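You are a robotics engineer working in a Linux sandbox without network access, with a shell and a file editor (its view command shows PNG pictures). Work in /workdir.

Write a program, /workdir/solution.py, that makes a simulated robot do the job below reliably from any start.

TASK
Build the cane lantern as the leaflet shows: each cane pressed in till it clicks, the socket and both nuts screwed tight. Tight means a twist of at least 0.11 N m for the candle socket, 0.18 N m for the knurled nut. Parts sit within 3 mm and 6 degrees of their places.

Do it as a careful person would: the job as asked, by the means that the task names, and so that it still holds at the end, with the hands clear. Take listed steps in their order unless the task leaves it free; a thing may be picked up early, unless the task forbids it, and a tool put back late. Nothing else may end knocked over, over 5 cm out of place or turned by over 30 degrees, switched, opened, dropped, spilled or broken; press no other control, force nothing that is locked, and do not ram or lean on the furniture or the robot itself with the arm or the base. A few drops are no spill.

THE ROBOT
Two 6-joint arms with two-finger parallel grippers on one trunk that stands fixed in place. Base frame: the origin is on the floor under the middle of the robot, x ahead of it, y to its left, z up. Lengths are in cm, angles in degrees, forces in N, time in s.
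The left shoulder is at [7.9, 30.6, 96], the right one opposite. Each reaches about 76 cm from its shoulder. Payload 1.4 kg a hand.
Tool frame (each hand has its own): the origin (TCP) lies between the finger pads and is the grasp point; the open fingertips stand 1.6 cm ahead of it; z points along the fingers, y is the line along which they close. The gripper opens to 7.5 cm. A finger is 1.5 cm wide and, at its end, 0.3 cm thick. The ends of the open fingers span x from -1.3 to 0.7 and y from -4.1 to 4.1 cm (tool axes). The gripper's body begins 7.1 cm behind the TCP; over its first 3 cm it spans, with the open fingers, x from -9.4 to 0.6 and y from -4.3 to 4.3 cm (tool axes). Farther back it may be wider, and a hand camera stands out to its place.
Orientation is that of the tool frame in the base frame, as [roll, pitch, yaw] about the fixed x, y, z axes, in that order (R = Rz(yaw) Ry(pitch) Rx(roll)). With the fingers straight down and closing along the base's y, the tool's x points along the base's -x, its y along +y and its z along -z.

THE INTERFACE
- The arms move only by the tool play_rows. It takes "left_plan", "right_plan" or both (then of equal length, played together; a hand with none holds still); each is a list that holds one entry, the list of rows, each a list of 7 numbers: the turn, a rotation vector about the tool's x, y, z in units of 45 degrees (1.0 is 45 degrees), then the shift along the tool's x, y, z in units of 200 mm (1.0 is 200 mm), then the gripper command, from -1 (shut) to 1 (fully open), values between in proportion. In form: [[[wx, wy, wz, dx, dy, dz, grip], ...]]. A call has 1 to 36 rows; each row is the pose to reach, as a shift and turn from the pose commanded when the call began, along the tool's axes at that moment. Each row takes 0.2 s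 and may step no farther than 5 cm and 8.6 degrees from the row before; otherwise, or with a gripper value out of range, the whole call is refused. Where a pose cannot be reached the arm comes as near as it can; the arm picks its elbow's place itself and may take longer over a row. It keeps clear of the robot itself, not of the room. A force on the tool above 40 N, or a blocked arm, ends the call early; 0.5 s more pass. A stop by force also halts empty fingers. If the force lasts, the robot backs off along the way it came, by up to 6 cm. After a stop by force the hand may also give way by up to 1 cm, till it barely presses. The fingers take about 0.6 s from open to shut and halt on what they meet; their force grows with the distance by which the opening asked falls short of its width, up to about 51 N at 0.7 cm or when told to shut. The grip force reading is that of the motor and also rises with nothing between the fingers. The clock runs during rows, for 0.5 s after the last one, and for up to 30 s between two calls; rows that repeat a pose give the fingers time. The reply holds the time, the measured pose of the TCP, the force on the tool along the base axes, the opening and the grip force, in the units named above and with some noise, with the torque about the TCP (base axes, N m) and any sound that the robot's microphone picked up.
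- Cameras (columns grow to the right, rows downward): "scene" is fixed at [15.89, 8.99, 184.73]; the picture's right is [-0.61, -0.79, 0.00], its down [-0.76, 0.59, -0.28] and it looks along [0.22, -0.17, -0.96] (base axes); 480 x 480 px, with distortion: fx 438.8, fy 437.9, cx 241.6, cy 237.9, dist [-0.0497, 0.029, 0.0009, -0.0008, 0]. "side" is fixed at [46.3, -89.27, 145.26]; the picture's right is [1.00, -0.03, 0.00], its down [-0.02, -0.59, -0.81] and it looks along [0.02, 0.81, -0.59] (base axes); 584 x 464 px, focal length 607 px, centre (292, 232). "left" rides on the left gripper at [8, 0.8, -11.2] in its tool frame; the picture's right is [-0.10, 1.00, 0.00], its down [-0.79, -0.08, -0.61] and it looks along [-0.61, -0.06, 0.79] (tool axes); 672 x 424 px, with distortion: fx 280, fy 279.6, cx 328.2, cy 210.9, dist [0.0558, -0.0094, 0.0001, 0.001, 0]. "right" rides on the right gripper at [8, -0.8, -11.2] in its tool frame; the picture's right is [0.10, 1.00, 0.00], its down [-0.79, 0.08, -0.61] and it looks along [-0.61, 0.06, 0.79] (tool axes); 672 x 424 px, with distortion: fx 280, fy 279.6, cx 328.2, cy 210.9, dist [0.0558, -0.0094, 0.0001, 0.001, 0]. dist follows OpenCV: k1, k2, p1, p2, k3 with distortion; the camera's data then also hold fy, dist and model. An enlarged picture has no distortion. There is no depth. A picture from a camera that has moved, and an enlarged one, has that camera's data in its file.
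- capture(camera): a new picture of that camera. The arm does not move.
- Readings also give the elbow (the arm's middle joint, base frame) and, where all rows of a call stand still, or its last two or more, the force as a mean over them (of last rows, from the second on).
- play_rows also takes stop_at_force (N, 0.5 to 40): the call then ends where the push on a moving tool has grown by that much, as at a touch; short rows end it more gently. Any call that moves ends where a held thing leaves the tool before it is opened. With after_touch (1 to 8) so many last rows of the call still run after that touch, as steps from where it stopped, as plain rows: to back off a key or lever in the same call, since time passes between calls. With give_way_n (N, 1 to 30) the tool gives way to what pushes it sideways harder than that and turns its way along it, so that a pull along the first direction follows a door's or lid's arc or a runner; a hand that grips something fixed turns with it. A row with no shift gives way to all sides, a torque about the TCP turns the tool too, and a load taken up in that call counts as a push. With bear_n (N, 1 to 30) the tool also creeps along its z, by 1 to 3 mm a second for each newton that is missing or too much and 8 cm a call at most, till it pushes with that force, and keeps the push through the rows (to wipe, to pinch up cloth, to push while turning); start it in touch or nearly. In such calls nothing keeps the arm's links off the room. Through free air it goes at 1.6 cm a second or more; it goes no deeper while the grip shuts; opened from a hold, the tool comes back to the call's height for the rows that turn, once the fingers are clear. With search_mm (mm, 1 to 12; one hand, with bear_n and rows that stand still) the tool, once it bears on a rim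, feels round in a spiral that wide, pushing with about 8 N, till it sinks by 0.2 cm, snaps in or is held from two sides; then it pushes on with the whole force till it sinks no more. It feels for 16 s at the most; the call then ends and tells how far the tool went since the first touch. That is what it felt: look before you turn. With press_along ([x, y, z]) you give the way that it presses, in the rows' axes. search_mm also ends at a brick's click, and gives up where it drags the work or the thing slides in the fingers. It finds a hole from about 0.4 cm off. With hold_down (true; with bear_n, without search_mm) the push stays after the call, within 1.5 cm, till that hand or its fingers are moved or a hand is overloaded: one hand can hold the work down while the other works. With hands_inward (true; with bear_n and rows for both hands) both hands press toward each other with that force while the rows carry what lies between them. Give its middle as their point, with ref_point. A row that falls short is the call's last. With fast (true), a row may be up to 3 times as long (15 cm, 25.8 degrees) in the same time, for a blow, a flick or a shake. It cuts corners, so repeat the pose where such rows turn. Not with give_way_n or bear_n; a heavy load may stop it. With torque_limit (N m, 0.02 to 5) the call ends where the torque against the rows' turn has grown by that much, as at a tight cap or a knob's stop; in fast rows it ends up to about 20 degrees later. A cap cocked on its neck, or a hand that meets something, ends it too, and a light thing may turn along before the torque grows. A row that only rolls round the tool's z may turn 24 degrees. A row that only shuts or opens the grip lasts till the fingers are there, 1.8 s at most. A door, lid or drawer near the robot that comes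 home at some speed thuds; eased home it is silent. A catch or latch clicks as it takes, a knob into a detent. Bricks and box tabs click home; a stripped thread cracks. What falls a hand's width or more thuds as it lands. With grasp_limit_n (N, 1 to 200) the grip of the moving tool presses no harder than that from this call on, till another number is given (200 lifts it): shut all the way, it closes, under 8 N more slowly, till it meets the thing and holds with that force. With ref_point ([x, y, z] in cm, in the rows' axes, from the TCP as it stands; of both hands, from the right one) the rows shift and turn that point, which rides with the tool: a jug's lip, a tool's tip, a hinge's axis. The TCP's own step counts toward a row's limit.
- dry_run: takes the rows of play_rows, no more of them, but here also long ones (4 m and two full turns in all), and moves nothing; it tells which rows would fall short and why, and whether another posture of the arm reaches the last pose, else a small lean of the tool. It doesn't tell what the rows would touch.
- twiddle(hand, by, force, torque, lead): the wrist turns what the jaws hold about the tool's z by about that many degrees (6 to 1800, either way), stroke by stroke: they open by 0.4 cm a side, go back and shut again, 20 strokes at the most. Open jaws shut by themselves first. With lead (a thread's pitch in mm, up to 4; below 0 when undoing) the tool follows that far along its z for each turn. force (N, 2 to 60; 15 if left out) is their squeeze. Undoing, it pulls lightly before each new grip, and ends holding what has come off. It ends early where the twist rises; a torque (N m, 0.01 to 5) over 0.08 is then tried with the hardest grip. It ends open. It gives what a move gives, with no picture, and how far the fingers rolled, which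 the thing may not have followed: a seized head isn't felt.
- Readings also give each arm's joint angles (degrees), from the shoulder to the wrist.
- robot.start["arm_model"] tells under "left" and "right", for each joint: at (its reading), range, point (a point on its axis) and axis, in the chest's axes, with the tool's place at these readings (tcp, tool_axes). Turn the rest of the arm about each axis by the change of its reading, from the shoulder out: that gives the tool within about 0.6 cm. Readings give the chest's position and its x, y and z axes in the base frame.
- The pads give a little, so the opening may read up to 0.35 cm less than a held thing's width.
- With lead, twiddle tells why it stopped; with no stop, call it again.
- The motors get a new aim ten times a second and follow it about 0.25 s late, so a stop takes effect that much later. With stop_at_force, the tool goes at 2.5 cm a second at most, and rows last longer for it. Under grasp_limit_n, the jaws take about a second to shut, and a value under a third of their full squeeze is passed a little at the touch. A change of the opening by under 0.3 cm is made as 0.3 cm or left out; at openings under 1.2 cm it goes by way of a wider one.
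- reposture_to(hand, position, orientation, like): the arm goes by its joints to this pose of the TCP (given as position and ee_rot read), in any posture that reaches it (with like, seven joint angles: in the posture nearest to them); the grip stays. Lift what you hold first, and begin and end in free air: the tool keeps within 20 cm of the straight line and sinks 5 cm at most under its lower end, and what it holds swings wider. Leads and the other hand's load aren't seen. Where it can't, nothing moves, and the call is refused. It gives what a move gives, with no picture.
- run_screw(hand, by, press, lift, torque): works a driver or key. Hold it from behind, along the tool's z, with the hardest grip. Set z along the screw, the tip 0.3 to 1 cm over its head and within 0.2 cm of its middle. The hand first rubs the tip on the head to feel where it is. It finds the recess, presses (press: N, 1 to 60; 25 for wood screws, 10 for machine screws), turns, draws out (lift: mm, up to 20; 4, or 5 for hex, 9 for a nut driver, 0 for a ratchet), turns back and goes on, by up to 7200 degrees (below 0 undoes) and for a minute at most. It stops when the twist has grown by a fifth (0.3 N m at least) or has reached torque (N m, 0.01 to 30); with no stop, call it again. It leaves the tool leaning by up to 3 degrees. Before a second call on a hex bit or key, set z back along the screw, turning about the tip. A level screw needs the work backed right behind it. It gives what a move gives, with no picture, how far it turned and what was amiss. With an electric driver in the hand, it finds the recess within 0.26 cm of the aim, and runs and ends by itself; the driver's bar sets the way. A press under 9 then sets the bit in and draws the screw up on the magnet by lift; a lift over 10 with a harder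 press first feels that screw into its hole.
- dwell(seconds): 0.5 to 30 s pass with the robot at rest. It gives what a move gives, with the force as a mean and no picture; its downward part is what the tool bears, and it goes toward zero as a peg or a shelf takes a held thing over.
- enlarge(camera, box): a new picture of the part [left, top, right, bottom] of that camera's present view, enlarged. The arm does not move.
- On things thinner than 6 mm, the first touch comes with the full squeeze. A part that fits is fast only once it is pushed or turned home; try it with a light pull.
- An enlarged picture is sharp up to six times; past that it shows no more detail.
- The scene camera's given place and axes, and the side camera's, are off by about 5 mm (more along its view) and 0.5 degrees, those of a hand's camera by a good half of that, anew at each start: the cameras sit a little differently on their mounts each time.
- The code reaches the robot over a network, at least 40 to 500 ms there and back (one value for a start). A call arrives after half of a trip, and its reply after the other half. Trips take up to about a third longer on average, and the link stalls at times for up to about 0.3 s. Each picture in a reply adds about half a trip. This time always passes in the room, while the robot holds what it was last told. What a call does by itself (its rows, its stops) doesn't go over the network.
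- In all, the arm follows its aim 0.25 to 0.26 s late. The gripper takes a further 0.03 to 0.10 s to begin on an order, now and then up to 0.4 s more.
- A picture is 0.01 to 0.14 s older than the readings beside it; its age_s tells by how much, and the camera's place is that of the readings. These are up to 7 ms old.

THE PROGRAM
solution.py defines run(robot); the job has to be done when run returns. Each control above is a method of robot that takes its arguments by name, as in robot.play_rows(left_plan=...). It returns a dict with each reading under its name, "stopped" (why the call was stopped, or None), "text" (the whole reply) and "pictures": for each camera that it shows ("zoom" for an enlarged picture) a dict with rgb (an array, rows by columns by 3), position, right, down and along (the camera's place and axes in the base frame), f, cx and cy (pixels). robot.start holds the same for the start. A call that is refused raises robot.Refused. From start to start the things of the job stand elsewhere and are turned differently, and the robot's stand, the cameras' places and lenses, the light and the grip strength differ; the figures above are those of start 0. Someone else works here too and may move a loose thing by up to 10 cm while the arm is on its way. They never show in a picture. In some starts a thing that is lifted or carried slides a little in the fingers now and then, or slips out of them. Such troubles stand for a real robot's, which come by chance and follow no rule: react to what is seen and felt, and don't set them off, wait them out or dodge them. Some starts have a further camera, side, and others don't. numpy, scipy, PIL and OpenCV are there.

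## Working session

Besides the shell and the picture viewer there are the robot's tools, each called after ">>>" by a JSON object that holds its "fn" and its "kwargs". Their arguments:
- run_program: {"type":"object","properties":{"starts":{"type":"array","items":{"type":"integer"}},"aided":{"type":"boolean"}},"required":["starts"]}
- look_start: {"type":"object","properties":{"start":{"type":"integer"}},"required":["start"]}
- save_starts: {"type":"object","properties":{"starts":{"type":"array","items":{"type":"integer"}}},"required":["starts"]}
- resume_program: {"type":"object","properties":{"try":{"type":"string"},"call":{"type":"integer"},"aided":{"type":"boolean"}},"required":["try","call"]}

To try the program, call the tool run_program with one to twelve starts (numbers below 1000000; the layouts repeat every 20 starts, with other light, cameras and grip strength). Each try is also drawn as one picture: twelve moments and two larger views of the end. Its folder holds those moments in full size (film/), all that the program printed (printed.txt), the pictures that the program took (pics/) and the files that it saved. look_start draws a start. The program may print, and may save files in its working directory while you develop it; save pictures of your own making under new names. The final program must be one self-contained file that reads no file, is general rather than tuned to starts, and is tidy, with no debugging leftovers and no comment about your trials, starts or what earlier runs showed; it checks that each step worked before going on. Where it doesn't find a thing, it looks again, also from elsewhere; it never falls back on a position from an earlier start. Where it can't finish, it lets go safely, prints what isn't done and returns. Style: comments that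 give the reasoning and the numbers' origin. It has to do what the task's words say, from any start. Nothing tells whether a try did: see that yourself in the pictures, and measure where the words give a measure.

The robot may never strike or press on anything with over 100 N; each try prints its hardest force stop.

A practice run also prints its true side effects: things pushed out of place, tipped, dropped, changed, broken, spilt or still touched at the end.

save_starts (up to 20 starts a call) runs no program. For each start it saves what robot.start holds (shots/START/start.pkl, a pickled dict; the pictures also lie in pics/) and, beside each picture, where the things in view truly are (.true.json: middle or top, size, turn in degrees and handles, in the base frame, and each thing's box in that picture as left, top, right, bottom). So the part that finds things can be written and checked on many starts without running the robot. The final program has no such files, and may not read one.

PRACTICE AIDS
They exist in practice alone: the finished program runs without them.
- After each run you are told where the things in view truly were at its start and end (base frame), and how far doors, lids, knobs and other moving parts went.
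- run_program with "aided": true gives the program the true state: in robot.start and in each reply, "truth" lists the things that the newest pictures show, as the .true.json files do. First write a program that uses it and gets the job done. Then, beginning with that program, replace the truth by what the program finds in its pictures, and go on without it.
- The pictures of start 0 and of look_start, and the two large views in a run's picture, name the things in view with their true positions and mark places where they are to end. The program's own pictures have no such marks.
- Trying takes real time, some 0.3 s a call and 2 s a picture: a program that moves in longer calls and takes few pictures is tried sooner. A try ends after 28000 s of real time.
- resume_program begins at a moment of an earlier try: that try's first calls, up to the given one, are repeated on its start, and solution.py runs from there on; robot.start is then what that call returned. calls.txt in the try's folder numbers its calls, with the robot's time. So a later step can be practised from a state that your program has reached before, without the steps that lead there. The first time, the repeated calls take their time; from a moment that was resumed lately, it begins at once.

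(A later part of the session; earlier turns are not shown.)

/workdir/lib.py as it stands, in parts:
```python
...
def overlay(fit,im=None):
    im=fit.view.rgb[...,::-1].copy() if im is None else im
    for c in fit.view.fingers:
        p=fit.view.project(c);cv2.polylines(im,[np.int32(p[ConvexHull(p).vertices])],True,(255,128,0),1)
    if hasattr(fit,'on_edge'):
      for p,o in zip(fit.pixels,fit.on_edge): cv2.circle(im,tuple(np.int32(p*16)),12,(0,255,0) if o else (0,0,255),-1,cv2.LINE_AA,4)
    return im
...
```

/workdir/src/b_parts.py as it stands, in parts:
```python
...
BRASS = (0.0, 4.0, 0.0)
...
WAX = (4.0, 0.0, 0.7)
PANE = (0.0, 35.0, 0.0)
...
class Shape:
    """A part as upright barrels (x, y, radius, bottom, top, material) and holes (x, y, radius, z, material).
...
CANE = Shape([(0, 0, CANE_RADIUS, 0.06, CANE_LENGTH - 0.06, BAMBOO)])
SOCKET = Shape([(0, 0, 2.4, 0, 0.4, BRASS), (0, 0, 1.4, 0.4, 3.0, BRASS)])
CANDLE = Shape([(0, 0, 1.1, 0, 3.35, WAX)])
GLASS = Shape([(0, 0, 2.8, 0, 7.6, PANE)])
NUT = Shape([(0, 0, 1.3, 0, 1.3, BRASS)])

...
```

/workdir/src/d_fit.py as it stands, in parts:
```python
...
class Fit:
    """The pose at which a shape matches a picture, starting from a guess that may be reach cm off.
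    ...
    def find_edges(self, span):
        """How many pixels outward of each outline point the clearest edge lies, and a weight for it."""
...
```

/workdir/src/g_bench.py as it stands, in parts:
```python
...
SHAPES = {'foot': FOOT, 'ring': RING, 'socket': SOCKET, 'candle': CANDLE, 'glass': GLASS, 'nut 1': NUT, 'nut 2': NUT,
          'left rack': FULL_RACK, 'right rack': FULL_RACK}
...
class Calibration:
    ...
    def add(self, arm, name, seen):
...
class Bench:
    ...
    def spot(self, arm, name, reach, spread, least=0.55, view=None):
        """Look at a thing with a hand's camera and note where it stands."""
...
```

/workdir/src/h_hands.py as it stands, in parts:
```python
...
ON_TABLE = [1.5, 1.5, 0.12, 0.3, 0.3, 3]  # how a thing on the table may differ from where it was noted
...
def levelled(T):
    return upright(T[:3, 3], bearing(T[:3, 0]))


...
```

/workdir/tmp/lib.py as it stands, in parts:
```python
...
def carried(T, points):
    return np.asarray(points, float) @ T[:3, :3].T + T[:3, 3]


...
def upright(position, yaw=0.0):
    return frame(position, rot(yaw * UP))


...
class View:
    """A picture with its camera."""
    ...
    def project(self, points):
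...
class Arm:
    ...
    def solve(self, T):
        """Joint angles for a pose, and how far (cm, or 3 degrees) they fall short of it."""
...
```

```bash
cd /workdir; cat src/g_bench.py src/h_hands.py
```

```text
# ---------------------------------------------------------------- what stands where

SHAPES = {'foot': FOOT, 'ring': RING, 'socket': SOCKET, 'candle': CANDLE, 'glass': GLASS, 'nut 1': NUT, 'nut 2': NUT,
          'left rack': FULL_RACK, 'right rack': FULL_RACK}


def clearance(points, barrels):
    """The least distance from points to barrels (x, y, radius, bottom, top), each taken down to the table."""
    if len(barrels) == 0:
        return np.inf
    aside = flat_distance(points[:, None], barrels[:, :3]) - barrels[:, 2]
    above = points[:, 2:] - barrels[:, 4]
    return (np.hypot(aside.clip(0), above.clip(0)) + np.maximum(aside, above).clip(max=0)).min()


class Calibration:
    """Least squares over sightings of level plates, for the arms' offsets and camera seats and the plates' poses."""

    # How large each unknown may be.  Per arm: four terms for each joint's offset (the robot's description gives
    # 2 to 6 degrees in all), then the seat's shifts and turns.  Per plate: x, y and yaw.  Last, the table.
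    ARM_SPREAD = np.r_[[0.6, 1.2, 1.2, 2.5, 2, 3.5], [0.7] * 6, [0.5] * 6, [0.4] * 6, [0.3] * 3, [0.35] * 3]
    SPREAD = np.r_[ARM_SPREAD, ARM_SPREAD, [1, 1, 10] * 2, 0.3]

    def __init__(self, arms, plates):
        self.arms, self.surveyed, self.plates = arms, plates, dict(plates)
        self.sightings = []
        self.x = np.zeros(len(self.SPREAD))

    def count(self, arm):
        return sum(sighting[0] is arm for sighting in self.sightings)

    def add(self, arm, name, seen):
        self.sightings.append((arm, name, arm.q, arm.read, seen))
        for _ in range(4):
            normal, pull = np.diag(self.SPREAD ** -2), -self.x / self.SPREAD ** 2
            for sighting in self.sightings:
                miss, slopes = self.linearised(*sighting)
                weighted = slopes.T / np.sqrt(1 + miss @ miss / 20)  # a stray sighting counts for less
                normal, pull = normal + weighted @ slopes, pull + weighted @ miss
            self.x += np.linalg.solve(normal, pull)
            for each, own in zip(self.arms, self.x[:60].reshape(2, 30)):
                each.offset_terms = own[:24].reshape(4, 6).copy()
                each.seat = each.stated_seat @ frame(own[24:27], rot(own[27:]))
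            for plate, (x, y, yaw) in zip(self.surveyed, self.x[60:66].reshape(2, 3)):
                self.plates[plate] = nudged(self.surveyed[plate], np.array([x, y, self.x[66], 0, 0, yaw]))

    def linearised(self, arm, name, q, read, seen):
        """A sighting's miss and its slopes, in units of its noise: 0.2 degrees, and what that makes at its range."""
        tool = arm.as_true(read, q)
        camera = tool @ arm.seat
        plate = camera @ seen

        def at_plate(twists, origin):
            return np.vstack([twists[:3] + np.radians(np.cross(twists[3:].T, plate[:3, 3] - origin)).T, twists[3:]])

        joints = at_plate(arm.forward(q + arm.offsets(q))[1], tool[:3, 3])
        slopes = np.zeros((6, len(self.x)))
        own, its = 30 * self.arms.index(arm), 60 + 3 * list(self.surveyed).index(name)
        slopes[:, own:own + 24] = np.tile(joints, 4) * arm.offset_basis(q).ravel()
        slopes[:, own + 24:own + 30] = at_plate(np.kron(np.eye(2), camera[:3, :3]), camera[:3, 3])
        slopes[[0, 1, 5, 2], [its, its + 1, its + 2, 66]] = -1
        noise = np.repeat([np.radians(0.2) * np.linalg.norm(seen[:3, 3]), 0.2], 3)
        return gap_to(plate, self.plates[name]) / noise, slopes / noise[:, None]


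class Bench:
    """The table and the things on it."""

    def __init__(self, robot, arms):
        self.robot, self.arms = robot, arms
        self.table = 74.0  # a table's usual height; calibrate() measures it
        self.shapes = dict(SHAPES)  # the foot's shape grows and the racks' shrink as the work goes on
        self.poses = {}
        self.others = []
        self.top_view = None
        self.scene_error = np.zeros(3)

    def scene_views(self):
        whole = View(self.robot.capture(camera='scene')['pictures']['scene'])
        corners = np.array([[0, 0, 0], [0, 33, 0], [33, 0, 0], [33, 33, 0]])
        boxes = [whole.box_round(corners + [x, y, self.table]) for x in (20, 53) for y in (-66, -33, 0, 33)]
        return [whole] + [View(self.robot.enlarge(camera='scene', box=box)['pictures']['zoom']) for box in boxes if box]

    def read_off(self, views, names, error):
        """Find the named things in pictures from one place.  Large ones come first, so as to rule them out."""
        top = TopView(views, self.table, [arm.shoulder for arm in self.arms])
        found = {'left rack': top.rack(1), 'right rack': top.rack(-1), 'foot': top.foot(self.shapes['foot'])}
        if 'ring' in names:
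            found['ring'] = top.ring()
        top.leave_out_leaflets()
        finders = {'socket': lambda: top.brass_disc(SOCKET, 1.0), 'nut 1': lambda: top.brass_disc(NUT, 0.8),
                   'nut 2': lambda: top.brass_disc(NUT, 0.8), 'candle': top.candle, 'glass': top.glass}
        found.update({name: finder() for name, finder in finders.items() if name in names})
        return top, {name: nudged(T, np.r_[-error, 0, 0, 0]) for name, T in found.items() if T is not None}

    def survey(self, names):
        for arm in self.arms:
            self.park(arm)
        self.top_view, found = self.read_off(self.scene_views(), names, self.scene_error)
        self.others = self.top_view.other_things()
        self.poses.update(found)
        missing = [name for name in names if name not in found]
        if missing:
            raise Setback('not found: %s' % ', '.join(missing))

    def barrels(self, without=(), near=None):
        """All that a hand has to keep clear of."""
        rows = list(self.others)
        for name, pose in self.poses.items():
            if name not in without:
                for x, y, radius, low, high, _ in self.shapes[name].barrels + self.shapes[name].screens:
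                    rows.append((*carried(pose, [x, y, 0])[:2], radius, pose[2, 3] + low, pose[2, 3] + high + 0.2))
        rows = np.array(rows).reshape(-1, 5)
        return rows if near is None else rows[flat_distance(rows[:, :3], near) - rows[:, 2] < 22]

    # Getting about

    def overhead(self, arm, pose, room=None):
        """The pose above this one at which hand and load are room above the table; drawn in if that is out of reach."""
        lowest = carried(pose, arm.bulk())[:, 2].min()
        pose = raised(pose, max(0.0, self.table + (room or self.headroom()) - lowest))
        inward = toward(bearing(arm.shoulder - pose[:3, 3]))
        drawn_in = (frame(pose[:3, 3] + by * inward, pose[:3, :3]) for by in np.arange(0, 12, 0.5))
        return next((T for T in drawn_in if arm.slack(T) >= 0), pose)

    def headroom(self):
        return self.barrels()[:, 4].max(initial=self.table + POST_TOP) - self.table + 1.5

    def way_over(self, arm, goal):
        """Where to cross over.  An empty hand passes above everything; a load goes low, so as not to fall far."""
        barrels = self.barrels()
        for room in np.r_[np.arange(1.5, self.headroom(), 1.5) if arm.load else [], self.headroom()]:
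            way = [self.overhead(arm, T, room) for T in (arm.pose, goal)]
            if all(clearance(carried(T, arm.bulk()), barrels) > 1.3 for T in way + arm.sweep(*way, 10)):
                break
        return way

    def travel(self, arm, goal, opening=None):
        """Up, across and down to goal, with the other arm out of the way."""
        for other in self.arms:
            if other is not arm:
                self.park(other)
        way = self.way_over(arm, goal)
        arm.move(*way, speed=12 if arm.load else 18, opening=opening)
        if goal[2, 3] < way[-1][2, 3]:
            arm.move(goal, speed=10)

    def park(self, arm):
        """Out to the side, where the arm hides nothing of the table and leaves the other one room."""
        swing = 70 * arm.outward
        goal = hand_pose(np.r_[(arm.shoulder + 27 * toward(swing))[:2], arm.shoulder[2] + 2], swing, 10)
        if flat_distance(arm.pose[:3, 3], goal[:3, 3]) > 4:
            arm.move(self.overhead(arm, arm.pose), goal, speed=20)

    def hand_choices(self, arm, tip, opening, leans, barrels, rise):
        """For each lean, the cost and pose of the best way to have the fingertips at tip and lift them by rise."""
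        swing, points, best = bearing(tip - arm.shoulder), hand_points(opening), {}
        for lean in leans:
            for roll in range(-90, 91, 15):
                pose = hand_pose(tip, swing + roll, lean) @ frame(-FINGERTIP)
                cost = self.hand_cost(arm, pose, points, barrels, rise) + abs(roll) / 60
                if cost < best.get(lean, [np.inf])[0]:
                    best[lean] = cost, pose
        return best

    def hand_cost(self, arm, pose, points, barrels, rise):
        slack = arm.slack(pose)
        if slack < 0:
            return np.inf
        slack = min(slack, arm.slack(raised(pose, rise)))
        points = carried(pose, points)
        room = min(clearance(points, barrels), points[:, 2].min() - self.table + 1.0)
        if slack < 0 or room < 0.2:
            return np.inf
        return max(0, 15 - slack) / 8 + 3 * max(0, 1.5 - room) ** 2

    # Seeing

    def spot(self, arm, name, reach, spread, least=0.55, view=None):
        """Look at a thing with a hand's camera and note where it stands."""
        shape, guess = self.shapes[name], self.poses[name]
        view = view or arm.look(carried(guess, shape.hull(reach + 0.5)))
        fit = Fit(view, shape + self.screens_round(name), guess, spread, reach)
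        if fit.support < least:
            raise Lost('the %s is not where it was' % name)
        return fit

    def screens_round(self, name):
        """The neighbours of a thing, in its own frame, since they may hide part of it."""
        into = inv(self.poses[name])
        rows = self.barrels([name], near=self.poses[name][:3, 3])
        level = self.poses[name][2, 3]
        return Shape(screens=[(*carried(into, [x, y, level])[:2], r, low - level, high - level, NOTHING)
                              for x, y, r, low, high in rows])

    def calibrate(self):
        """Have both arms look at foot and ring from many sides, which tells their errors and the table's height."""
        surveyed = {name: self.poses[name] for name in ('foot', 'ring')}
        calibration = Calibration(self.arms, surveyed)
        for arm in self.arms:
            for name in sorted(surveyed, key=lambda name: flat_distance(surveyed[name][:3, 3], arm.shoulder)):
                for pose in self.viewpoints(arm, self.poses[name][:3, 3], 7):
                    self.travel(arm, pose)
                    fit = self.sight_plate(arm, name, 4.5 if calibration.count(arm) < 4 else 2.5)
                    calibration.add(arm, name, inv(fit.view.pose) @ fit.pose)
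                    self.poses.update(calibration.plates)
        self.table = self.poses['foot'][2, 3]
        error = np.mean([surveyed[name][:3, 3] - self.poses[name][:3, 3] for name in surveyed], 0)
        self.scene_error += error * [1, 1, 0]
        for name in set(self.poses) - set(surveyed):
            self.poses[name] = nudged(self.poses[name], np.r_[-error, 0, 0, 0])
        return calibration

    def sight_plate(self, arm, name, reach):
        """A free fit of foot or ring.  The scene camera does not tell how the ring's holes lie, so turns are tried."""
        shape, guess = self.shapes[name], self.poses[name]
        view = arm.look(carried(guess, shape.hull(reach)))
        shape = shape + self.screens_round(name)
        fits = []
        for yaw in (0, -8.6, 8.6):
            fit = Fit(view, shape, guess @ upright(0, yaw), [2, 2, 2, 6, 6, 6], reach)
            fits.append(Fit(view, shape, fit.pose, [2, 2, 2, 6, 6, 6], 0.3))
            if fits[-1].support > 0.85:
                break
        fit = max(fits, key=lambda f: f.support)
        if fit.support < 0.7:
            raise Lost('the %s is not where it was' % name)
        return fit

    def viewpoints(self, arm, point, count):
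        """Poses above everything with a plate at point in plain view: the nearest, then the most unlike postures."""
        rim, options = point + 8 * toward(np.arange(0, 360, 30)), []
        swing, level = bearing(point - arm.shoulder), self.table + self.headroom() + 1
        for roll, lean, back, higher in product((0, -35, 35, -70, 70), (0, 12, 25, 40), (-4, 2, 8, 14, 20), (0, 8)):
            pose = hand_pose(point - back * toward(swing + roll / 2), swing + roll, lean)
            pose = raised(pose, level + higher - carried(pose, hand_points(FULL_OPENING))[:, 2].min())
            view = arm.view_from(pose, FULL_OPENING)
            pixels, eye = view.project(rim), view.pose[:3, 3]
            steep = flat_distance(eye, point) < 1.2 * (eye[2] - point[2])  # at a flat angle the holes close up
            if steep and view.shows(pixels, 15).all() and view.covered(pixels).mean() < 0.3 and arm.slack(pose) > 3:
                options.append((np.linalg.norm(view.pose[:3, 3] - point), arm.solve(pose)[0], pose))
        options.sort(key=lambda option: option[0])
        options = [option for option in options if option[0] < options[0][0] + 12]
        chosen = options[:1]
        while len(chosen) < min(count, len(options)):
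            chosen.append(max(options, key=lambda o: min(np.linalg.norm((o[1] - c[1]) * [1, 1, 1, 1, 1, 0.5]) for c in chosen)))
        return [pose for _, _, pose in sorted(chosen, key=lambda c: (c is not chosen[0], c[1][5]))]


# ---------------------------------------------------------------- taking and putting

LEANS = (0, 10, 20, 30, 38, 45, 52, 60)
ON_TABLE = [1.5, 1.5, 0.12, 0.3, 0.3, 3]  # how a thing on the table may differ from where it was noted
IN_HAND = [0.2, 0.08, 0.15, 0.7, 2, 1]  # and a held one, which the pads leave free mainly in x and about y


def levelled(T):
    return upright(T[:3, 3], bearing(T[:3, 0]))


class Hands:
    """The motions that all steps are made of."""

    def __init__(self, bench):
        self.bench, self.arms = bench, bench.arms

    def approach(self, arm, name, hand, opening, rise):
        """Hover over a thing, look at it and come down with open fingers to the planned pose, moved along with it."""
        bench = self.bench
        planned = bench.poses[name]
        bench.travel(arm, raised(hand, rise), opening)
        bench.poses[name] = levelled(bench.spot(arm, name, 2.0, ON_TABLE).pose)
        if flat_distance(planned[:3, 3], bench.poses[name][:3, 3]) > 1.5:
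            raise Setback('the %s has shifted, so its grasp is planned anew' % name)
        hand = bench.poses[name] @ inv(planned) @ hand
        arm.move(raised(hand, rise), raised(hand, 1.5), speed=8)
        arm.descend(hand, (0.5, 0.0))

    def close_on(self, arm, shape, pose, grasp, pinch=(0, 0, 0)):
        """Shut the fingers on a part at pose.  They draw the point pinch of it into their middle plane."""
        arm.grip(0, grasp.force)
        if not grasp.width - 0.5 < arm.width < grasp.width + 0.3:
            arm.grip(grasp.opening)
            raise Lost('the fingers closed to %.1f cm instead of %.1f' % (arm.width, grasp.width))
        arm.load, arm.held, arm.weight = shape, inv(arm.pose) @ pose, grasp.weight
        arm.held[1, 3] -= carried(arm.held, pinch + grasp.tip * UP)[1]

    def look_in_hand(self, arm, spread, reach=0.6, view=None):
        """Measure how the load sits in the fingers.  spread is about the fingertips, in the tool's axes."""
        guess = arm.pose @ arm.held
        view = view or arm.look(carried(guess, arm.load.hull(reach + 0.3)))
        fit = Fit(view, arm.load, guess, spread, reach, about=arm.pose @ frame(FINGERTIP))
        if fit.support > 0.45:
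            arm.held = inv(arm.pose) @ fit.pose
        return fit

    def holding_at(self, arm, hand, place):
        """The hand pose nearest to hand that has its round load stand upright at place."""
        load = hand @ arm.held
        righted = rot(np.degrees(np.cross(load[:3, 2], UP))) @ load[:3, :3]
        return frame(place, righted) @ inv(arm.held)

    def let_go(self, arm, opening):
        arm.grip(opening)
        arm.load = None
        arm.move(self.bench.overhead(arm, arm.pose), speed=10)

    def set_down(self, arm, hand, opening):
        """Lower the load onto the table, where it is to stand with the hand at this pose."""
        self.bench.travel(arm, raised(hand, 1.5))
        arm.descend(hand, (0.5,))
        arm.weight = 0.0
        arm.move(raised(hand, -0.4), speed=3)
        pose = levelled(arm.pose @ arm.held)
        self.let_go(arm, opening)
        return frame([*pose[:2, 3], self.bench.table], pose[:3, :3])

    # Round parts

    def choices(self, arm, name, place, leans, without=()):
        """The best hand poses, by lean, for a round part that stands at place."""
        grasp, shape = grasp_of(name), self.bench.shapes[name]
        barrels = self.bench.barrels([name, *without], near=place)
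        return self.bench.hand_choices(arm, place + grasp.tip * UP, grasp.opening, leans, barrels, shape.height - grasp.tip + 2)

    def plan(self, name, start, end, arms, leans):
        """The cheapest (cost, arm, pose to take, pose to put) that brings a round part from start to end, or None.

        The part must stay upright, so the lean is the same at both ends; the headings are free.
        """
        plans = []
        for arm in arms:
            takes = self.choices(arm, name, start, leans)
            puts = self.choices(arm, name, end, list(takes))
            plans += [(takes[lean][0] + puts[lean][0] + abs(lean - 10) / 25, arm, takes[lean][1], puts[lean][1]) for lean in puts]
        return min(plans, key=lambda plan: plan[0], default=None)

    def take(self, arm, name, hand):
        bench, grasp, shape = self.bench, grasp_of(name), self.bench.shapes[name]
        rise = shape.height - grasp.tip + 2
        self.approach(arm, name, hand, grasp.opening, rise)
        pose = bench.poses[name]
        pinch = min(grasp.pinches, key=lambda point: flat_distance(carried(pose, point), carried(hand, FINGERTIP)))
        self.close_on(arm, shape, pose, grasp, pinch)
        del bench.poses[name]
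        arm.move(raised(arm.pose, 2.5), speed=5)
        self.look_in_hand(arm, IN_HAND)

    def shift(self, name, plan):
        """Carry a round part to another place on the table."""
        _, arm, take, put = plan
        self.take(arm, name, take)
        place = np.r_[carried(put, FINGERTIP)[:2], self.bench.table]
        self.bench.poses[name] = self.set_down(arm, self.holding_at(arm, put, place), grasp_of(name).opening)
```

```bash
cd /workdir; cat dev_hooks.py mk.sh lib.py x3.py x4.py t15.py t7.py
```

```text
# ======================================================= DEV HOOKS
import pickle,base64,time,sys,traceback
np.set_printoptions(precision=2,suppress=True,linewidth=200)
class D: n=0;pic=0;plays=[];t=0;truth=None;ck=0;save=True
def log(*a):
    with open('log.txt','a') as f: print('[%d %.0fs]'%(D.n,D.t),*a,file=f)
def fm(T): return '%s yaw %.1f tilt %.1f'%(T[:3,3],bearing(T[:3,0]),tilt_of(T))
class Spy:
    def __init__(s,r): s.r=r;s.start=r.start;s.Refused=r.Refused
    def __getattr__(s,k):
        def call(**kw):
            rep=getattr(s.r,k)(**kw);D.n+=1;D.t=rep.get('time',D.t);D.truth=rep.get('truth',D.truth)
            extra={a:b for a,b in rep.items() if not a.startswith(('left_','right_','chest')) and a not in('time','text','pictures','truth') and b is not None and 'joints allow' not in a and k not in('enlarge','capture')}
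            if extra: log('  ',k,extra)
            return rep
        return call
def overlay(fit):
    im=fit.view.rgb[...,::-1].copy()
    for c in fit.view.fingers:
        p=fit.view.project(c);cv2.polylines(im,[np.int32(p[ConvexHull(p).vertices])],True,(255,128,0),1)
    if hasattr(fit,'on_edge'):
      for p,o in zip(fit.pixels,fit.on_edge): cv2.circle(im,tuple(np.int32(p*16)),12,(0,255,0) if o else (0,0,255),-1,cv2.LINE_AA,4)
    return im
_fi=Fit.__init__
def _fit(s,view,shape,*a,**k):
    _fi(s,view,shape,*a,**k);D.pic+=1;nm='f%04d_%d.jpg'%(D.n,D.pic)
    log('   fit',nm,'r%.1f'%shape.radius,'sup %.2f n %d'%(s.support,s.count),'step',s.step)
    if D.save: cv2.imwrite(nm,overlay(s))
Fit.__init__=_fit
_pl=Arm.play
def _play(s,commands,*a,**k):
    q0=s.q.copy();r=_pl(s,commands,*a,**k)
    D.plays.append((s.side,D.n,q0,[s.solve(c)[0] for c in commands[-4:]],s.solve(s.read)[0],s.q.copy(),k));return r
Arm.play=_play
def shot(robot,cam,pts,name):
    v=View(robot.start0['pictures'][cam]) if hasattr(robot,'start0') and 0 else D.cams.get(cam)
    if v is None: return
    p=robot.enlarge(camera=cam,box=v.box_round(pts))['pictures']['zoom'];cv2.imwrite('s%04d_%s.jpg'%(D.n,name),p['rgb'][...,::-1])
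def checkpoint(obj,name):
    import io
    class P(pickle.Pickler):
        def persistent_id(s,o): return 'robot' if isinstance(o,Spy) else None
        def reducer_override(s,o):
            if type(o).__name__ in CLS and not isinstance(o,type): return (dict,(),None,None,iter([('__cls',type(o).__name__),('__d',{k:v for k,v in o.__dict__.items() if k not in('_tones',)})]))
            return NotImplemented
    b=io.BytesIO();P(b).dump((obj,D.n,D.cams));import zlib;open('ck_%s.pkl'%name,'wb').write(zlib.compress(b.getvalue(),1));log('CHECKPOINT',name,'call',D.n)
CLS=('Bench','Arm','Shape','View','TopView','Builder','Grasp','Hold','Calibration','Hands')
def restore(robot,path):
    import io,zlib
    class U(pickle.Unpickler):
        def persistent_load(s,i): return robot
    memo={}
    def fix(o):
        if id(o) in memo: return memo[id(o)]
        if isinstance(o,dict) and '__cls' in o:
            c=globals()[o['__cls']];n=c.__new__(c);memo[id(o)]=n;n.__dict__.update({k:fix(v) for k,v in o['__d'].items()})
            if c is View:n._tones=None
            return n
        if isinstance(o,dict): return {k:fix(v) for k,v in o.items()}
        if isinstance(o,(list,tuple)): return type(o)(fix(v) for v in o)
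        return o
    raw=U(io.BytesIO(zlib.decompress(open(path,'rb').read()))).load();obj,D.n,D.cams=fix(raw);return obj
def dev_run(body):
    def run(robot):
        spy=Spy(robot);D.cams={c:View(p) for c,p in robot.start.get('pictures',{}).items() if c in('scene','side')};D.truth=robot.start.get('truth')
        try: body(spy)
        except Exception: log(traceback.format_exc());print(traceback.format_exc()[-600:])
        pickle.dump(D.plays,open('plays.pkl','wb'))
    return run
#!/bin/bash
# mk.sh [dev script]: build solution.py
cd /workdir; cat src/[a-z]_*.py > solution.py
[ -n "$1" ] && cat dev_hooks.py $1 >> solution.py
python3 -c "import ast;ast.parse(open('solution.py').read())" && wc -l solution.py
import glob,pickle,sys,time,json
for _f in sorted(glob.glob('/workdir/src/[a-x]_*.py')): exec(compile(open(_f).read(),_f,'exec'))
np.set_printoptions(precision=2,suppress=True,linewidth=160)
def overlay(fit,im=None):
    im=fit.view.rgb[...,::-1].copy() if im is None else im
    for c in fit.view.fingers:
        p=fit.view.project(c);cv2.polylines(im,[np.int32(p[ConvexHull(p).vertices])],True,(255,128,0),1)
    if hasattr(fit,'on_edge'):
      for p,o in zip(fit.pixels,fit.on_edge): cv2.circle(im,tuple(np.int32(p*16)),12,(0,255,0) if o else (0,0,255),-1,cv2.LINE_AA,4)
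    return im
class FakeRobot:
    def __init__(s,st): s.start=st
def setup(robot):
    arms=[Arm(robot,s) for s in('right','left')];b=Bench(robot,arms)
    b.survey(list(SHAPES));c=b.calibrate()
    for a in arms:
        e=np.array([gap_to(a.as_true(o[3],o[2])@a.seat@o[4],c.plates[o[1]]) for o in c.sightings if o[0] is a]);log(a.side,len(e),np.sqrt((e**2).mean(0)),abs(e).max(0))
    log(c.x,{k:v[:3,3] for k,v in b.poses.items()})
    return Hands(b)
@dev_run
def run(robot):
    D.save=False;h=setup(robot);D.save=True;checkpoint(h,'cal');b=h.bench;a=h.arms[0];g=GRASPS['post']
    F=b.poses['foot'];k=min(POSTS,key=lambda k:carried(F,STATIONS[k])[1])
    tip=carried(F,STATIONS[k]+g.tip*UP)
    hand=hand_pose(tip,15,15)@frame(-FINGERTIP)
    h.approach(a,'foot',hand,g.opening,7);log('gap',gap_to(a.pose,hand))
    h.close_on(a,FOOT,b.poses.pop('foot'),g,STATIONS[k]);log('width',a.width,fm(a.pose@a.held))
    a.move(raised(a.pose,6),speed=5);f=h.look_in_hand(a,[.3,.3,.3,4,6,3],1.5);log('lifted',fm(f.pose),a.force,a.reply['right_moment'],a.lag)
    goal=upright([42.0,-9,b.table],100 if k==7 or 1 else 0)
    goal=min((goal,goal@upright(0,180)),key=lambda T:abs(wrapped(bearing(T[:,0])-bearing(F[:,0]))))
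    goal[:2,3]=44,-10
    b.poses['foot']=h.set_down(a,goal@inv(a.held),g.opening)
    b.poses['foot']=levelled(b.spot(a,'foot',2,ON_TABLE).pose);log(fm(b.poses['foot']));checkpoint(h,'moved')
    R=np.random.RandomState(0);base=hand_pose([42,-8,88],30,15);a.move(base)
    for i in range(30):
        step=R.randn(3)*[.1,.1,.1];r0=a.read.copy();t=nudged(a.command,np.r_[step,0,0,0]);a.play([t,t]);r1=a.read.copy();a.play([t]*3)
        log('step',step,gap_to(r0,r1)[:3],gap_to(r1,a.read)[:3],a.solve(a.read)[0]-a.solve(a.command)[0])
def reply(a): return {k.replace(a.side+'_',''):v for k,v in a.reply.items() if k in[a.side+'_'+x for x in('position','ee_rot','moment','contact_force','width','grasp_force')]}
@dev_run
def run(robot):
    h=restore(robot,'/workdir/runs/012_start0/ck_moved.pkl');b=h.bench;a=h.arms[0]
    h.shift('socket',h.plan('socket',b.poses['socket'][:3,3],np.array([46,-29,b.table]),[a],LEANS))
    stud=b.poses['foot'][:3,3]+FOOT_TOP*UP
    _,_,take,put=h.plan('socket',b.poses['socket'][:3,3],stud+.7*UP,[a],[0]);log('take',heading_of(take),'put',heading_of(put))
    h.take(a,'socket',take);log('held',a.held[:3,3],a.width)
    b.travel(a,raised(put,2.5))
    v=a.look(carried(b.poses['foot'],FOOT.hull(.5)))
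    b.poses['socket']=a.pose@a.held;b.poses['foot']=levelled(b.spot(a,'foot',1.5,ON_TABLE,view=v).pose);del b.poses['socket']
    stud=b.poses['foot'][:3,3]+FOOT_TOP*UP
    goal=h.holding_at(a,put,stud)
    for z in(2.2,1.6,1.2,.9,.6,.3):
        a.steer(raised(goal,z));log('z',z,(a.pose@a.held)[:3,3]-stud,a.lag,a.force)
    shot(robot,'side',stud+np.array([[-7,-7,-2],[7,7,9]]),'on');checkpoint(h,'onstud')
    for i in range(4):
        a.take_readings(robot.twiddle(hand='right',by=200,force=15,lead=1.25,torque=.2));log(a.reply['text'][:420].replace('\n',' | '),'\n',(a.pose@a.held)[:3,3]-stud)
        shot(robot,'side',stud+np.array([[-7,-7,-2],[7,7,9]]),'tw')
from lib import *
ims=[];seen={}
for n,P,pic,pose,fing in pickle.load(open('runs/014_start0/parts.pkl','rb')):
    v=View(pic,pose);v.fingers=fing;f=Fit(v,SHAPES[n],P,[1.5,1.5,.12,.3,.3,2 if 'rack' in n else .01],2)
    print(n,'%.2f'%f.support,f.count,f.pose[:3,3]);seen[n]=seen.get(n,0)+1
    if seen[n]==1 or(seen[n]==3 and n in('glass','left rack')): ims.append(cv2.resize(overlay(f),None,fx=.65,fy=.65,interpolation=cv2.INTER_AREA))
ims+=[0*ims[0]]*3
cv2.imwrite('tmp/m.png',np.vstack([np.hstack(ims[i:i+3]) for i in(0,3,6)]))
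from lib import *
F={True:[],False:[]}
for run in('004_start0','004_start1','004_start20'):
    data,st=pickle.load(open(f'runs/{run}/data.pkl','rb'));T={t['name']:t for t in st['truth']}
    st['pictures']=pickle.load(open(f'shots/{int(run[9:])%20}/start.pkl','rb'))['pictures'];arms={s:Arm(FakeRobot(st),s) for s in('left','right')}
    for i,d in enumerate(data):
        foot=d['h']=='right';t=T['lantern foot' if foot else 'lantern ring'];a=arms[d['h']];a.take_readings(d['r'])
        v=View(d['pic']);v.fingers=[carried(a.read,finger_corners(7.5,s,.4)) for s in(-1,1)]
        G=upright([*t['centre'][:2],74],t['yaw'])
        f=Fit(v,FOOT if foot else RING,G,[2,2,2,6,6,6],4.0);f=Fit(v,f.shape,f.pose,[2,2,2,6,6,6],.3)
        F[foot].append((f,*f.find_edges(.3)))
for foot in(True,False):
    rows=[];n=len(F[foot]);names='toprim_z RH hole_r hole_z post_r thin_r posttop_z postbase_z'.split()
    for j,(f,off,w) in enumerate(F[foot]):
        P=f.points;m=f.materials;hole=m[:,2]<0;wood=m[:,0]>1;br=m[:,1]>3
        st=STATIONS[np.linalg.norm(P[:,None,:2]-STATIONS[None,:,:2],axis=2).argmin(1)];o=(P-st)*[1,1,0];rr=np.linalg.norm(o,axis=1);o/=rr[:,None]
        zt=f.shape.barrels[0][4]
        D=[(wood&(abs(P[:,2]-zt)<.01))[:,None]*UP,(~wood)[:,None]*st/STATION_RADIUS,hole[:,None]*o,hole[:,None]*UP,(br&(rr>.6))[:,None]*o,(br&(rr<.6))[:,None]*o,(br&(P[:,2]>9.6))[:,None]*UP,(br&(P[:,2]<1.81))[:,None]*UP]
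        mis=lambda X:((f.view.project(X)-f.pixels)*f.normals).sum(1)/f.scale
        J=np.zeros((len(P),8+6*n))
        for k,d in enumerate(D):J[:,k]=mis(carried(f.pose,P+.01*d))/.01
        for k in range(6):J[:,8+6*j+k]=mis(carried(f.pose_at(f.step+.01*np.eye(6)[k]),P))/.01
        rows.append((J,off/f.scale,w))
    J,b,w=(np.concatenate([r[k] for r in rows]) for k in range(3));x=np.zeros(J.shape[1])
    for it in range(8):
        W=w/(1+((J@x-b)/(.1 if it<3 else .03))**2);x=np.linalg.solve(J.T*W@J+1e-3*np.eye(len(x)),J.T*W@b)
    print(foot,dict(zip(names,np.round(x[:8],3).tolist())),np.median(abs(J@x-b)))
```

View /workdir/start0/pics/000_scene.png

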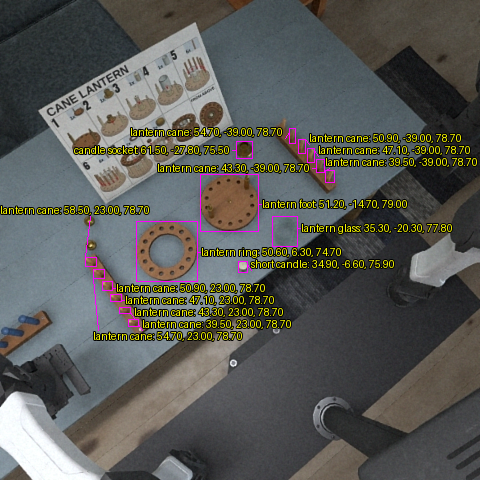

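```bash
cd /workdir; cat > t16.py <<'EOF'
from lib import *
P=pickle.load(open('runs/014_start0/parts.pkl','rb'))
ims=[]
for i,(n,Pz,pic,pose,fing) in enumerate(P):
    print(i,n,Pz[:3,3],pose[:3,3],pic['rgb'].shape,round(pic['f']))
sel=[i for i,p in enumerate(P) if p[0] in('socket','nut 1','nut 2')]
for i in sel[:9]:
    im=P[i][2]['rgb'][...,::-1];ims.append(cv2.resize(im,(448,int(448*im.shape[0]/im.shape[1])))[:330])
ims=[cv2.copyMakeBorder(m,0,330-m.shape[0],0,0,0) for m in ims];ims+=[0*ims[0]]*3
cv2.imwrite('tmp/m.png',np.vstack([np.hstack(ims[i:i+3]) for i in(0,3,6)]))
EOF
python3 t16.py
```

```text
0 socket [ 62.15 -27.83  74.05] [ 50.   -29.02  89.35] (422, 672, 3) 1038
1 socket [ 62.15 -27.83  74.05] [ 50.97 -35.83  87.13] (422, 672, 3) 1016
2 socket [ 62.15 -27.83  74.05] [ 48.98 -21.73  85.1 ] (422, 672, 3) 1035
3 socket [ 62.15 -27.83  74.05] [ 47.28 -28.98  83.32] (422, 672, 3) 1031
4 candle [36.24 -7.2  74.05] [ 30.17 -12.78  93.33] (422, 672, 3) 1420
5 candle [36.24 -7.2  74.05] [ 38.21 -17.81  91.69] (422, 672, 3) 1359
6 candle [36.24 -7.2  74.05] [26.43 -3.68 91.77] (422, 672, 3) 1344
7 candle [36.24 -7.2  74.05] [ 26.84 -15.15  89.59] (422, 672, 3) 1278
8 glass [ 36.32 -21.01  74.05] [ 28.57 -23.98  97.48] (422, 672, 3) 816
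9 glass [ 36.32 -21.01  74.05] [ 34.49 -31.5   95.94] (422, 672, 3) 749
10 glass [ 36.32 -21.01  74.05] [ 28.46 -14.28  95.88] (422, 672, 3) 744
11 glass [ 36.32 -21.01  74.05] [ 24.82 -25.18  93.76] (422, 672, 3) 675
12 right rack [ 49.82 -39.26  74.05] [ 41.79 -38.22  98.56] (422, 672, 3) 445
13 right rack [ 49.82 -39.26  74.05] [ 43.32 -47.55  96.68] (422, 672, 3) 529
14 right rack [ 49.82 -39.26  74.05] [ 46.16 -29.61  96.98] (422, 672, 3) 534
15 right rack [ 49.82 -39.26  74.05] [ 37.82 -37.42  94.76] (422, 672, 3) 515
16 nut 1 [70.77 17.27 74.05] [56.53 20.94 82.63] (422, 672, 3) 1664
17 nut 2 [64.75 20.53 74.05] [54.05 30.3  83.25] (422, 672, 3) 1790
18 nut 2 [64.75 20.53 74.05] [49.58 18.49 79.49] (422, 672, 3) 2010
19 left rack [49.82 22.49 74.05] [41.46 24.61 98.44] (422, 672, 3) 440
20 left rack [49.82 22.49 74.05] [42.19 14.77 96.42] (422, 672, 3) 490
21 left rack [49.82 22.49 74.05] [46.87 32.77 96.58] (422, 672, 3) 520
22 left rack [49.82 22.49 74.05] [37.56 25.42 94.37] (422, 672, 3) 506
```

View /workdir/tmp/m.png

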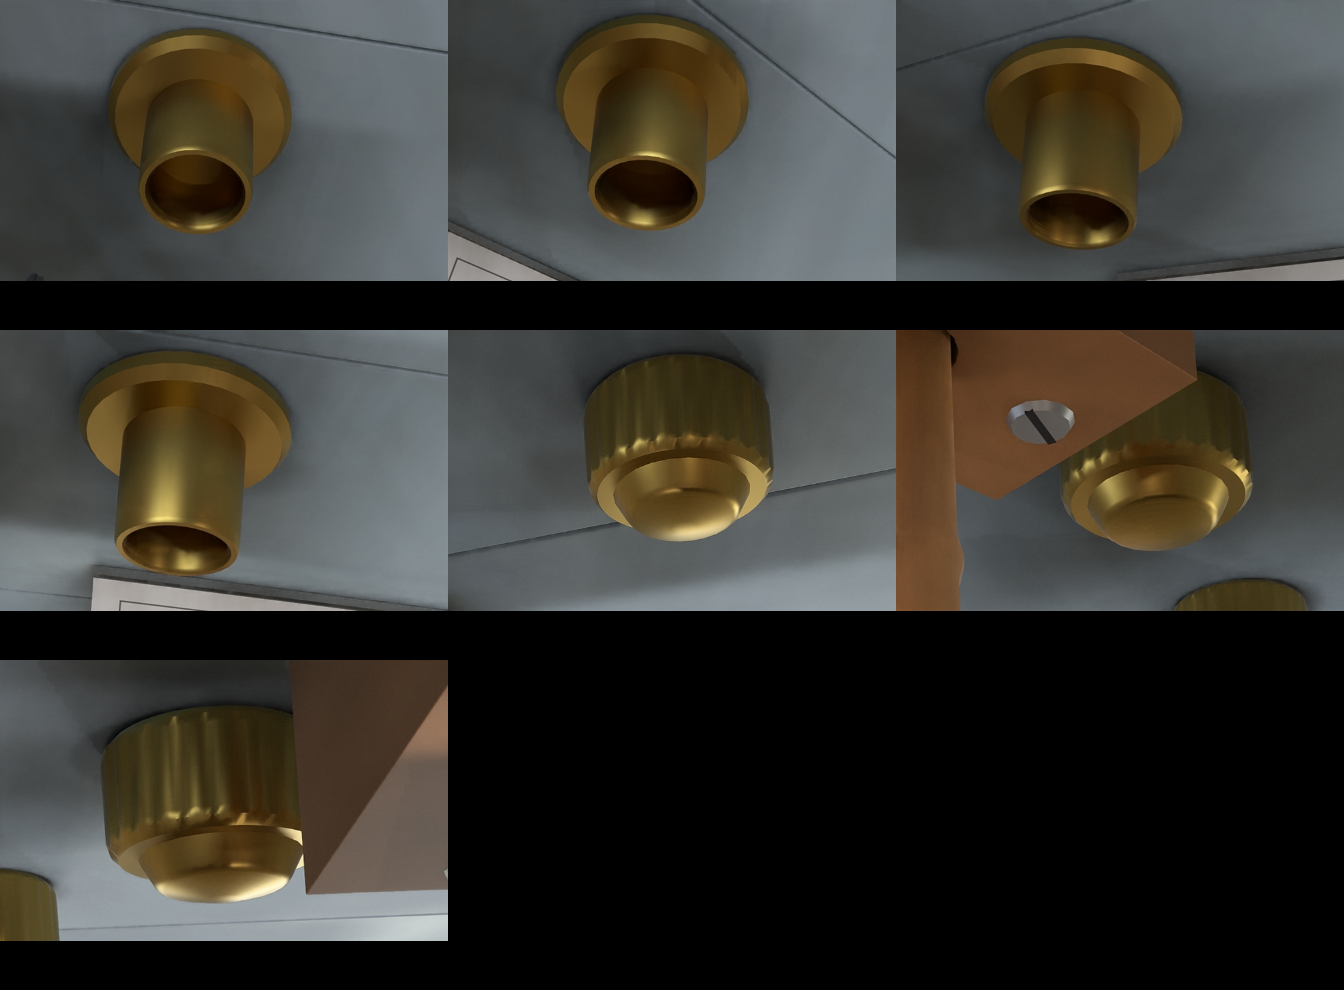

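```bash
cd /workdir; cat > t16.py <<'EOF'
from lib import *
from scipy.optimize import minimize
P=pickle.load(open('runs/014_start0/parts.pkl','rb'))
def views(names,idx=None):
    out=[]
    for i,(n,Pz,pic,pose,fing) in enumerate(P):
        if n in names and (idx is None or i in idx):
            v=View(pic,pose);v.fingers=fing;out.append((v,Pz))
    return out
def refine(mk,x0,vs,zs=.03):
    x=np.array(x0,float);poses=[p for v,p in vs]
    poses=[Fit(v,mk(x),p,[1.5,1.5,zs,.01,.01,.01],2).pose for v,p in vs]
    for it in range(6):
        rows=[]
        fs=[Fit(v,mk(x),upright([*p[:2,3],74.05]),[1.5,1.5,zs,.01,.01,.01],.3) for (v,_),p in zip(vs,poses)];poses=[f.pose for f in fs]
        n=len(fs);k=len(x)
        for j,f in enumerate(fs):
            off,w=f.find_edges(.25 if it<3 else .12)
            J=np.zeros((f.count,k+3*n));mis=lambda X:((f.view.project(X)-f.pixels)*f.normals).sum(1)/f.scale
            B=mk(x).barrels;pts=f.points;r=np.hypot(pts[:,0],pts[:,1]);o=pts*[1,1,0]/r[:,None]
            for a in range(k):
                d=np.zeros_like(pts);B2=mk(x+.01*np.eye(k)[a]).barrels
                for b,b2 in zip(B,B2):
                    on=(abs(r-b[2])<1e-4)&(pts[:,2]>b[3]-1e-4)&(pts[:,2]<b[4]+1e-4)
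                    d[on]+=o[on]*(b2[2]-b[2]);d[on&(abs(pts[:,2]-b[4])<1e-4),2]+=b2[4]-b[4];d[on&(abs(pts[:,2]-b[3])<1e-4),2]+=b2[3]-b[3]
                J[:,a]=mis(carried(f.pose,pts+d))/.01
            for a in range(3):J[:,k+3*j+a]=mis(carried(f.pose,pts)+.01*np.eye(3)[a])/.01
            rows.append((J,off/f.scale,w))
        J,b,w=(np.concatenate([r[q] for r in rows]) for q in range(3));d=np.zeros(J.shape[1])
        pr=np.diag(np.r_[[.01]*k,[0,0,2]*n])
        for _ in range(6):
            W=w/(1+((J@d-b)/.04)**2);d=np.linalg.solve(J.T*W@J+pr,J.T*W@b)
        x=x+d[:k]
    print(x,[round(f.support,2) for f in fs],np.array([f.pose[:3,3] for f in fs]));return fs
fs=refine(lambda x:Shape([(0,0,x[0],0,x[1],BRASS),(0,0,x[2],.5,x[3],BRASS)]),[2.3,.25,1.35,2.95],views(['socket']))[:3]
fs+=refine(lambda x:Shape([(0,0,x[0],0,x[1],BRASS),(0,0,x[2],1.2,x[3],BRASS)]),[1.25,1.1,.7,1.75],views(['nut 1'],[16]))
fs+=refine(lambda x:Shape([(0,0,x[0],0,x[1],PANE)]),[2.75,7.5],views(['glass']))[:2]
fs+=refine(lambda x:Shape([(0,0,x[0],0,x[1],WAX)]),[1.1,3.35],views(['candle']))[:2]
ims=[cv2.resize(overlay(f),None,fx=.65,fy=.65,interpolation=cv2.INTER_AREA) for f in fs];ims+=[0*ims[0]]*3
cv2.imwrite('tmp/m.png',np.vstack([np.hstack(ims[i:i+3]) for i in(0,3,6)]))
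EOF
python3 t16.py; python3 - <<'EOF'
import json,glob
for f in glob.glob('/workdir/shots/0/pics/*scene*.true.json')+glob.glob('/workdir/shots/0/*scene*.true.json'):
    d=json.load(open(f))
    d=d if isinstance(d,list) else d.get('things',d)
    seen=set()
    for t in d:
        if t['name'] not in seen: print(t);seen.add(t['name'])
EOF
```

```text
[2.3  0.22 1.32 2.83] [np.float64(1.0), np.float64(0.98), np.float64(0.99), np.float64(0.85)] [[ 61.58 -28.63  74.07]
 [ 61.55 -29.    74.05]
 [ 61.51 -28.46  74.06]
 [ 61.33 -28.8   74.02]]
[1.2  1.01 0.66 1.45] [np.float64(1.0)] [[70.09 17.55 74.05]]
[2.74 7.53] [np.float64(0.93), np.float64(0.86), np.float64(0.97), np.float64(0.81)] [[ 36.12 -20.67  74.05]
 [ 36.09 -20.6   74.04]
 [ 36.13 -20.74  74.06]
 [ 36.04 -20.61  74.04]]
[1.11 3.33] [np.float64(0.84), np.float64(0.91), np.float64(0.66), np.float64(0.75)] [[35.58 -6.51 74.05]
 [35.4  -6.39 74.05]
 [35.62 -6.62 74.05]
 [35.57 -6.4  74.05]]
{'name': 'lantern foot', 'centre': [51.2, -14.7, 79.0], 'size': [15.6, 15.6, 10.0], 'yaw': 93.0, 'tilt': 0, 'foot_top_z': [74.0, 84.0], 'box': [200, 174, 258, 231]}
{'name': 'short candle', 'centre': [34.9, -6.6, 75.9], 'size': [2.2, 2.2, 3.9], 'yaw': 107.0, 'tilt': 0, 'foot_top_z': [74.0, 77.9], 'box': [238, 261, 247, 272]}
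{'name': 'lantern glass', 'centre': [35.3, -20.3, 77.8], 'size': [5.6, 5.6, 7.6], 'yaw': 59.0, 'tilt': 0, 'foot_top_z': [74.0, 81.6], 'box': [272, 216, 297, 246]}
{'name': 'lantern ring', 'centre': [50.6, 6.3, 74.7], 'size': [15.6, 15.6, 1.4], 'yaw': -74.0, 'tilt': 0, 'foot_top_z': [74.0, 75.4], 'box': [136, 221, 197, 281]}
{'name': 'candle socket', 'centre': [61.5, -27.8, 75.5], 'size': [4.8, 4.8, 3.0], 'yaw': -55.0, 'tilt': 0, 'foot_top_z': [74.0, 77.0], 'box': [236, 141, 252, 158]}
{'name': 'lantern cane', 'centre': [39.5, 23.0, 78.7], 'size': [0.9, 0.9, 8.2], 'yaw': -90.0, 'tilt': 0, 'foot_top_z': [74.6, 82.8], 'box': [128, 319, 138, 326]}
```

View /workdir/tmp/m.png

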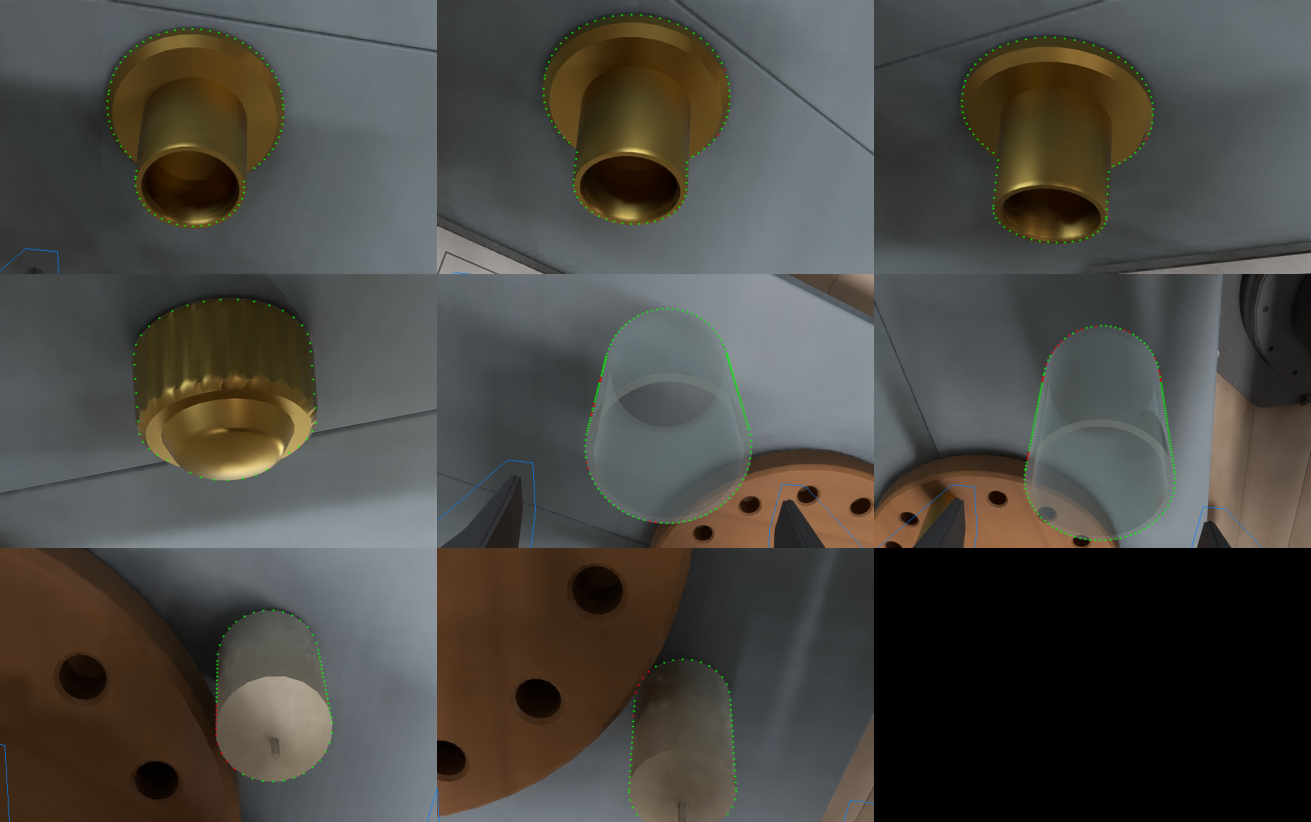

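```bash
cd /workdir; python3 - <<'EOF'
import re
s=open('src/b_parts.py').read()
s=s.replace("SOCKET = Shape([(0, 0, 2.4, 0, 0.4, BRASS), (0, 0, 1.4, 0.4, 3.0, BRASS)])","SOCKET = Shape([(0, 0, 2.39, 0, 0.23, BRASS), (0, 0, 1.38, 0.4, 2.95, BRASS)])")
s=s.replace("GLASS = Shape([(0, 0, 2.8, 0, 7.6, PANE)])","GLASS = Shape([(0, 0, 2.78, 0, 7.6, PANE)])")
s=s.replace("NUT = Shape([(0, 0, 1.3, 0, 1.3, BRASS)])","NUT = Shape([(0, 0, 1.25, 0, 1.05, BRASS), (0, 0, 0.69, 1.2, 1.51, BRASS)])")
open('src/b_parts.py','w').write(s)
s=open('src/h_hands.py').read()
s=s.replace("ON_TABLE = [1.5, 1.5, 0.12, 0.3, 0.3, 3]  # how a thing on the table may differ from where it was noted","ON_TABLE = [1.5, 1.5, 0.3, 0.3, 0.3, 3]  # how a thing on the table may differ from where it was noted")
s=s.replace("""        bench.poses[name] = levelled(bench.spot(arm, name, 2.0, ON_TABLE).pose)
""","""        bench.poses[name] = levelled(bench.spot(arm, name, 2.0, ON_TABLE).pose)
        if name not in ('foot', 'ring'):
            bench.poses[name][:3, :3] = planned[:3, :3]
""")
open('src/h_hands.py','w').write(s)
s=open('x4.py').read()
s=s.replace("b=h.bench;a=h.arms[0]","b=h.bench;a=h.arms[0];b.shapes=dict(SHAPES)")
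open('x4.py','w').write(s)
EOF
./mk.sh x4.py
```

```text
1244 solution.py
```

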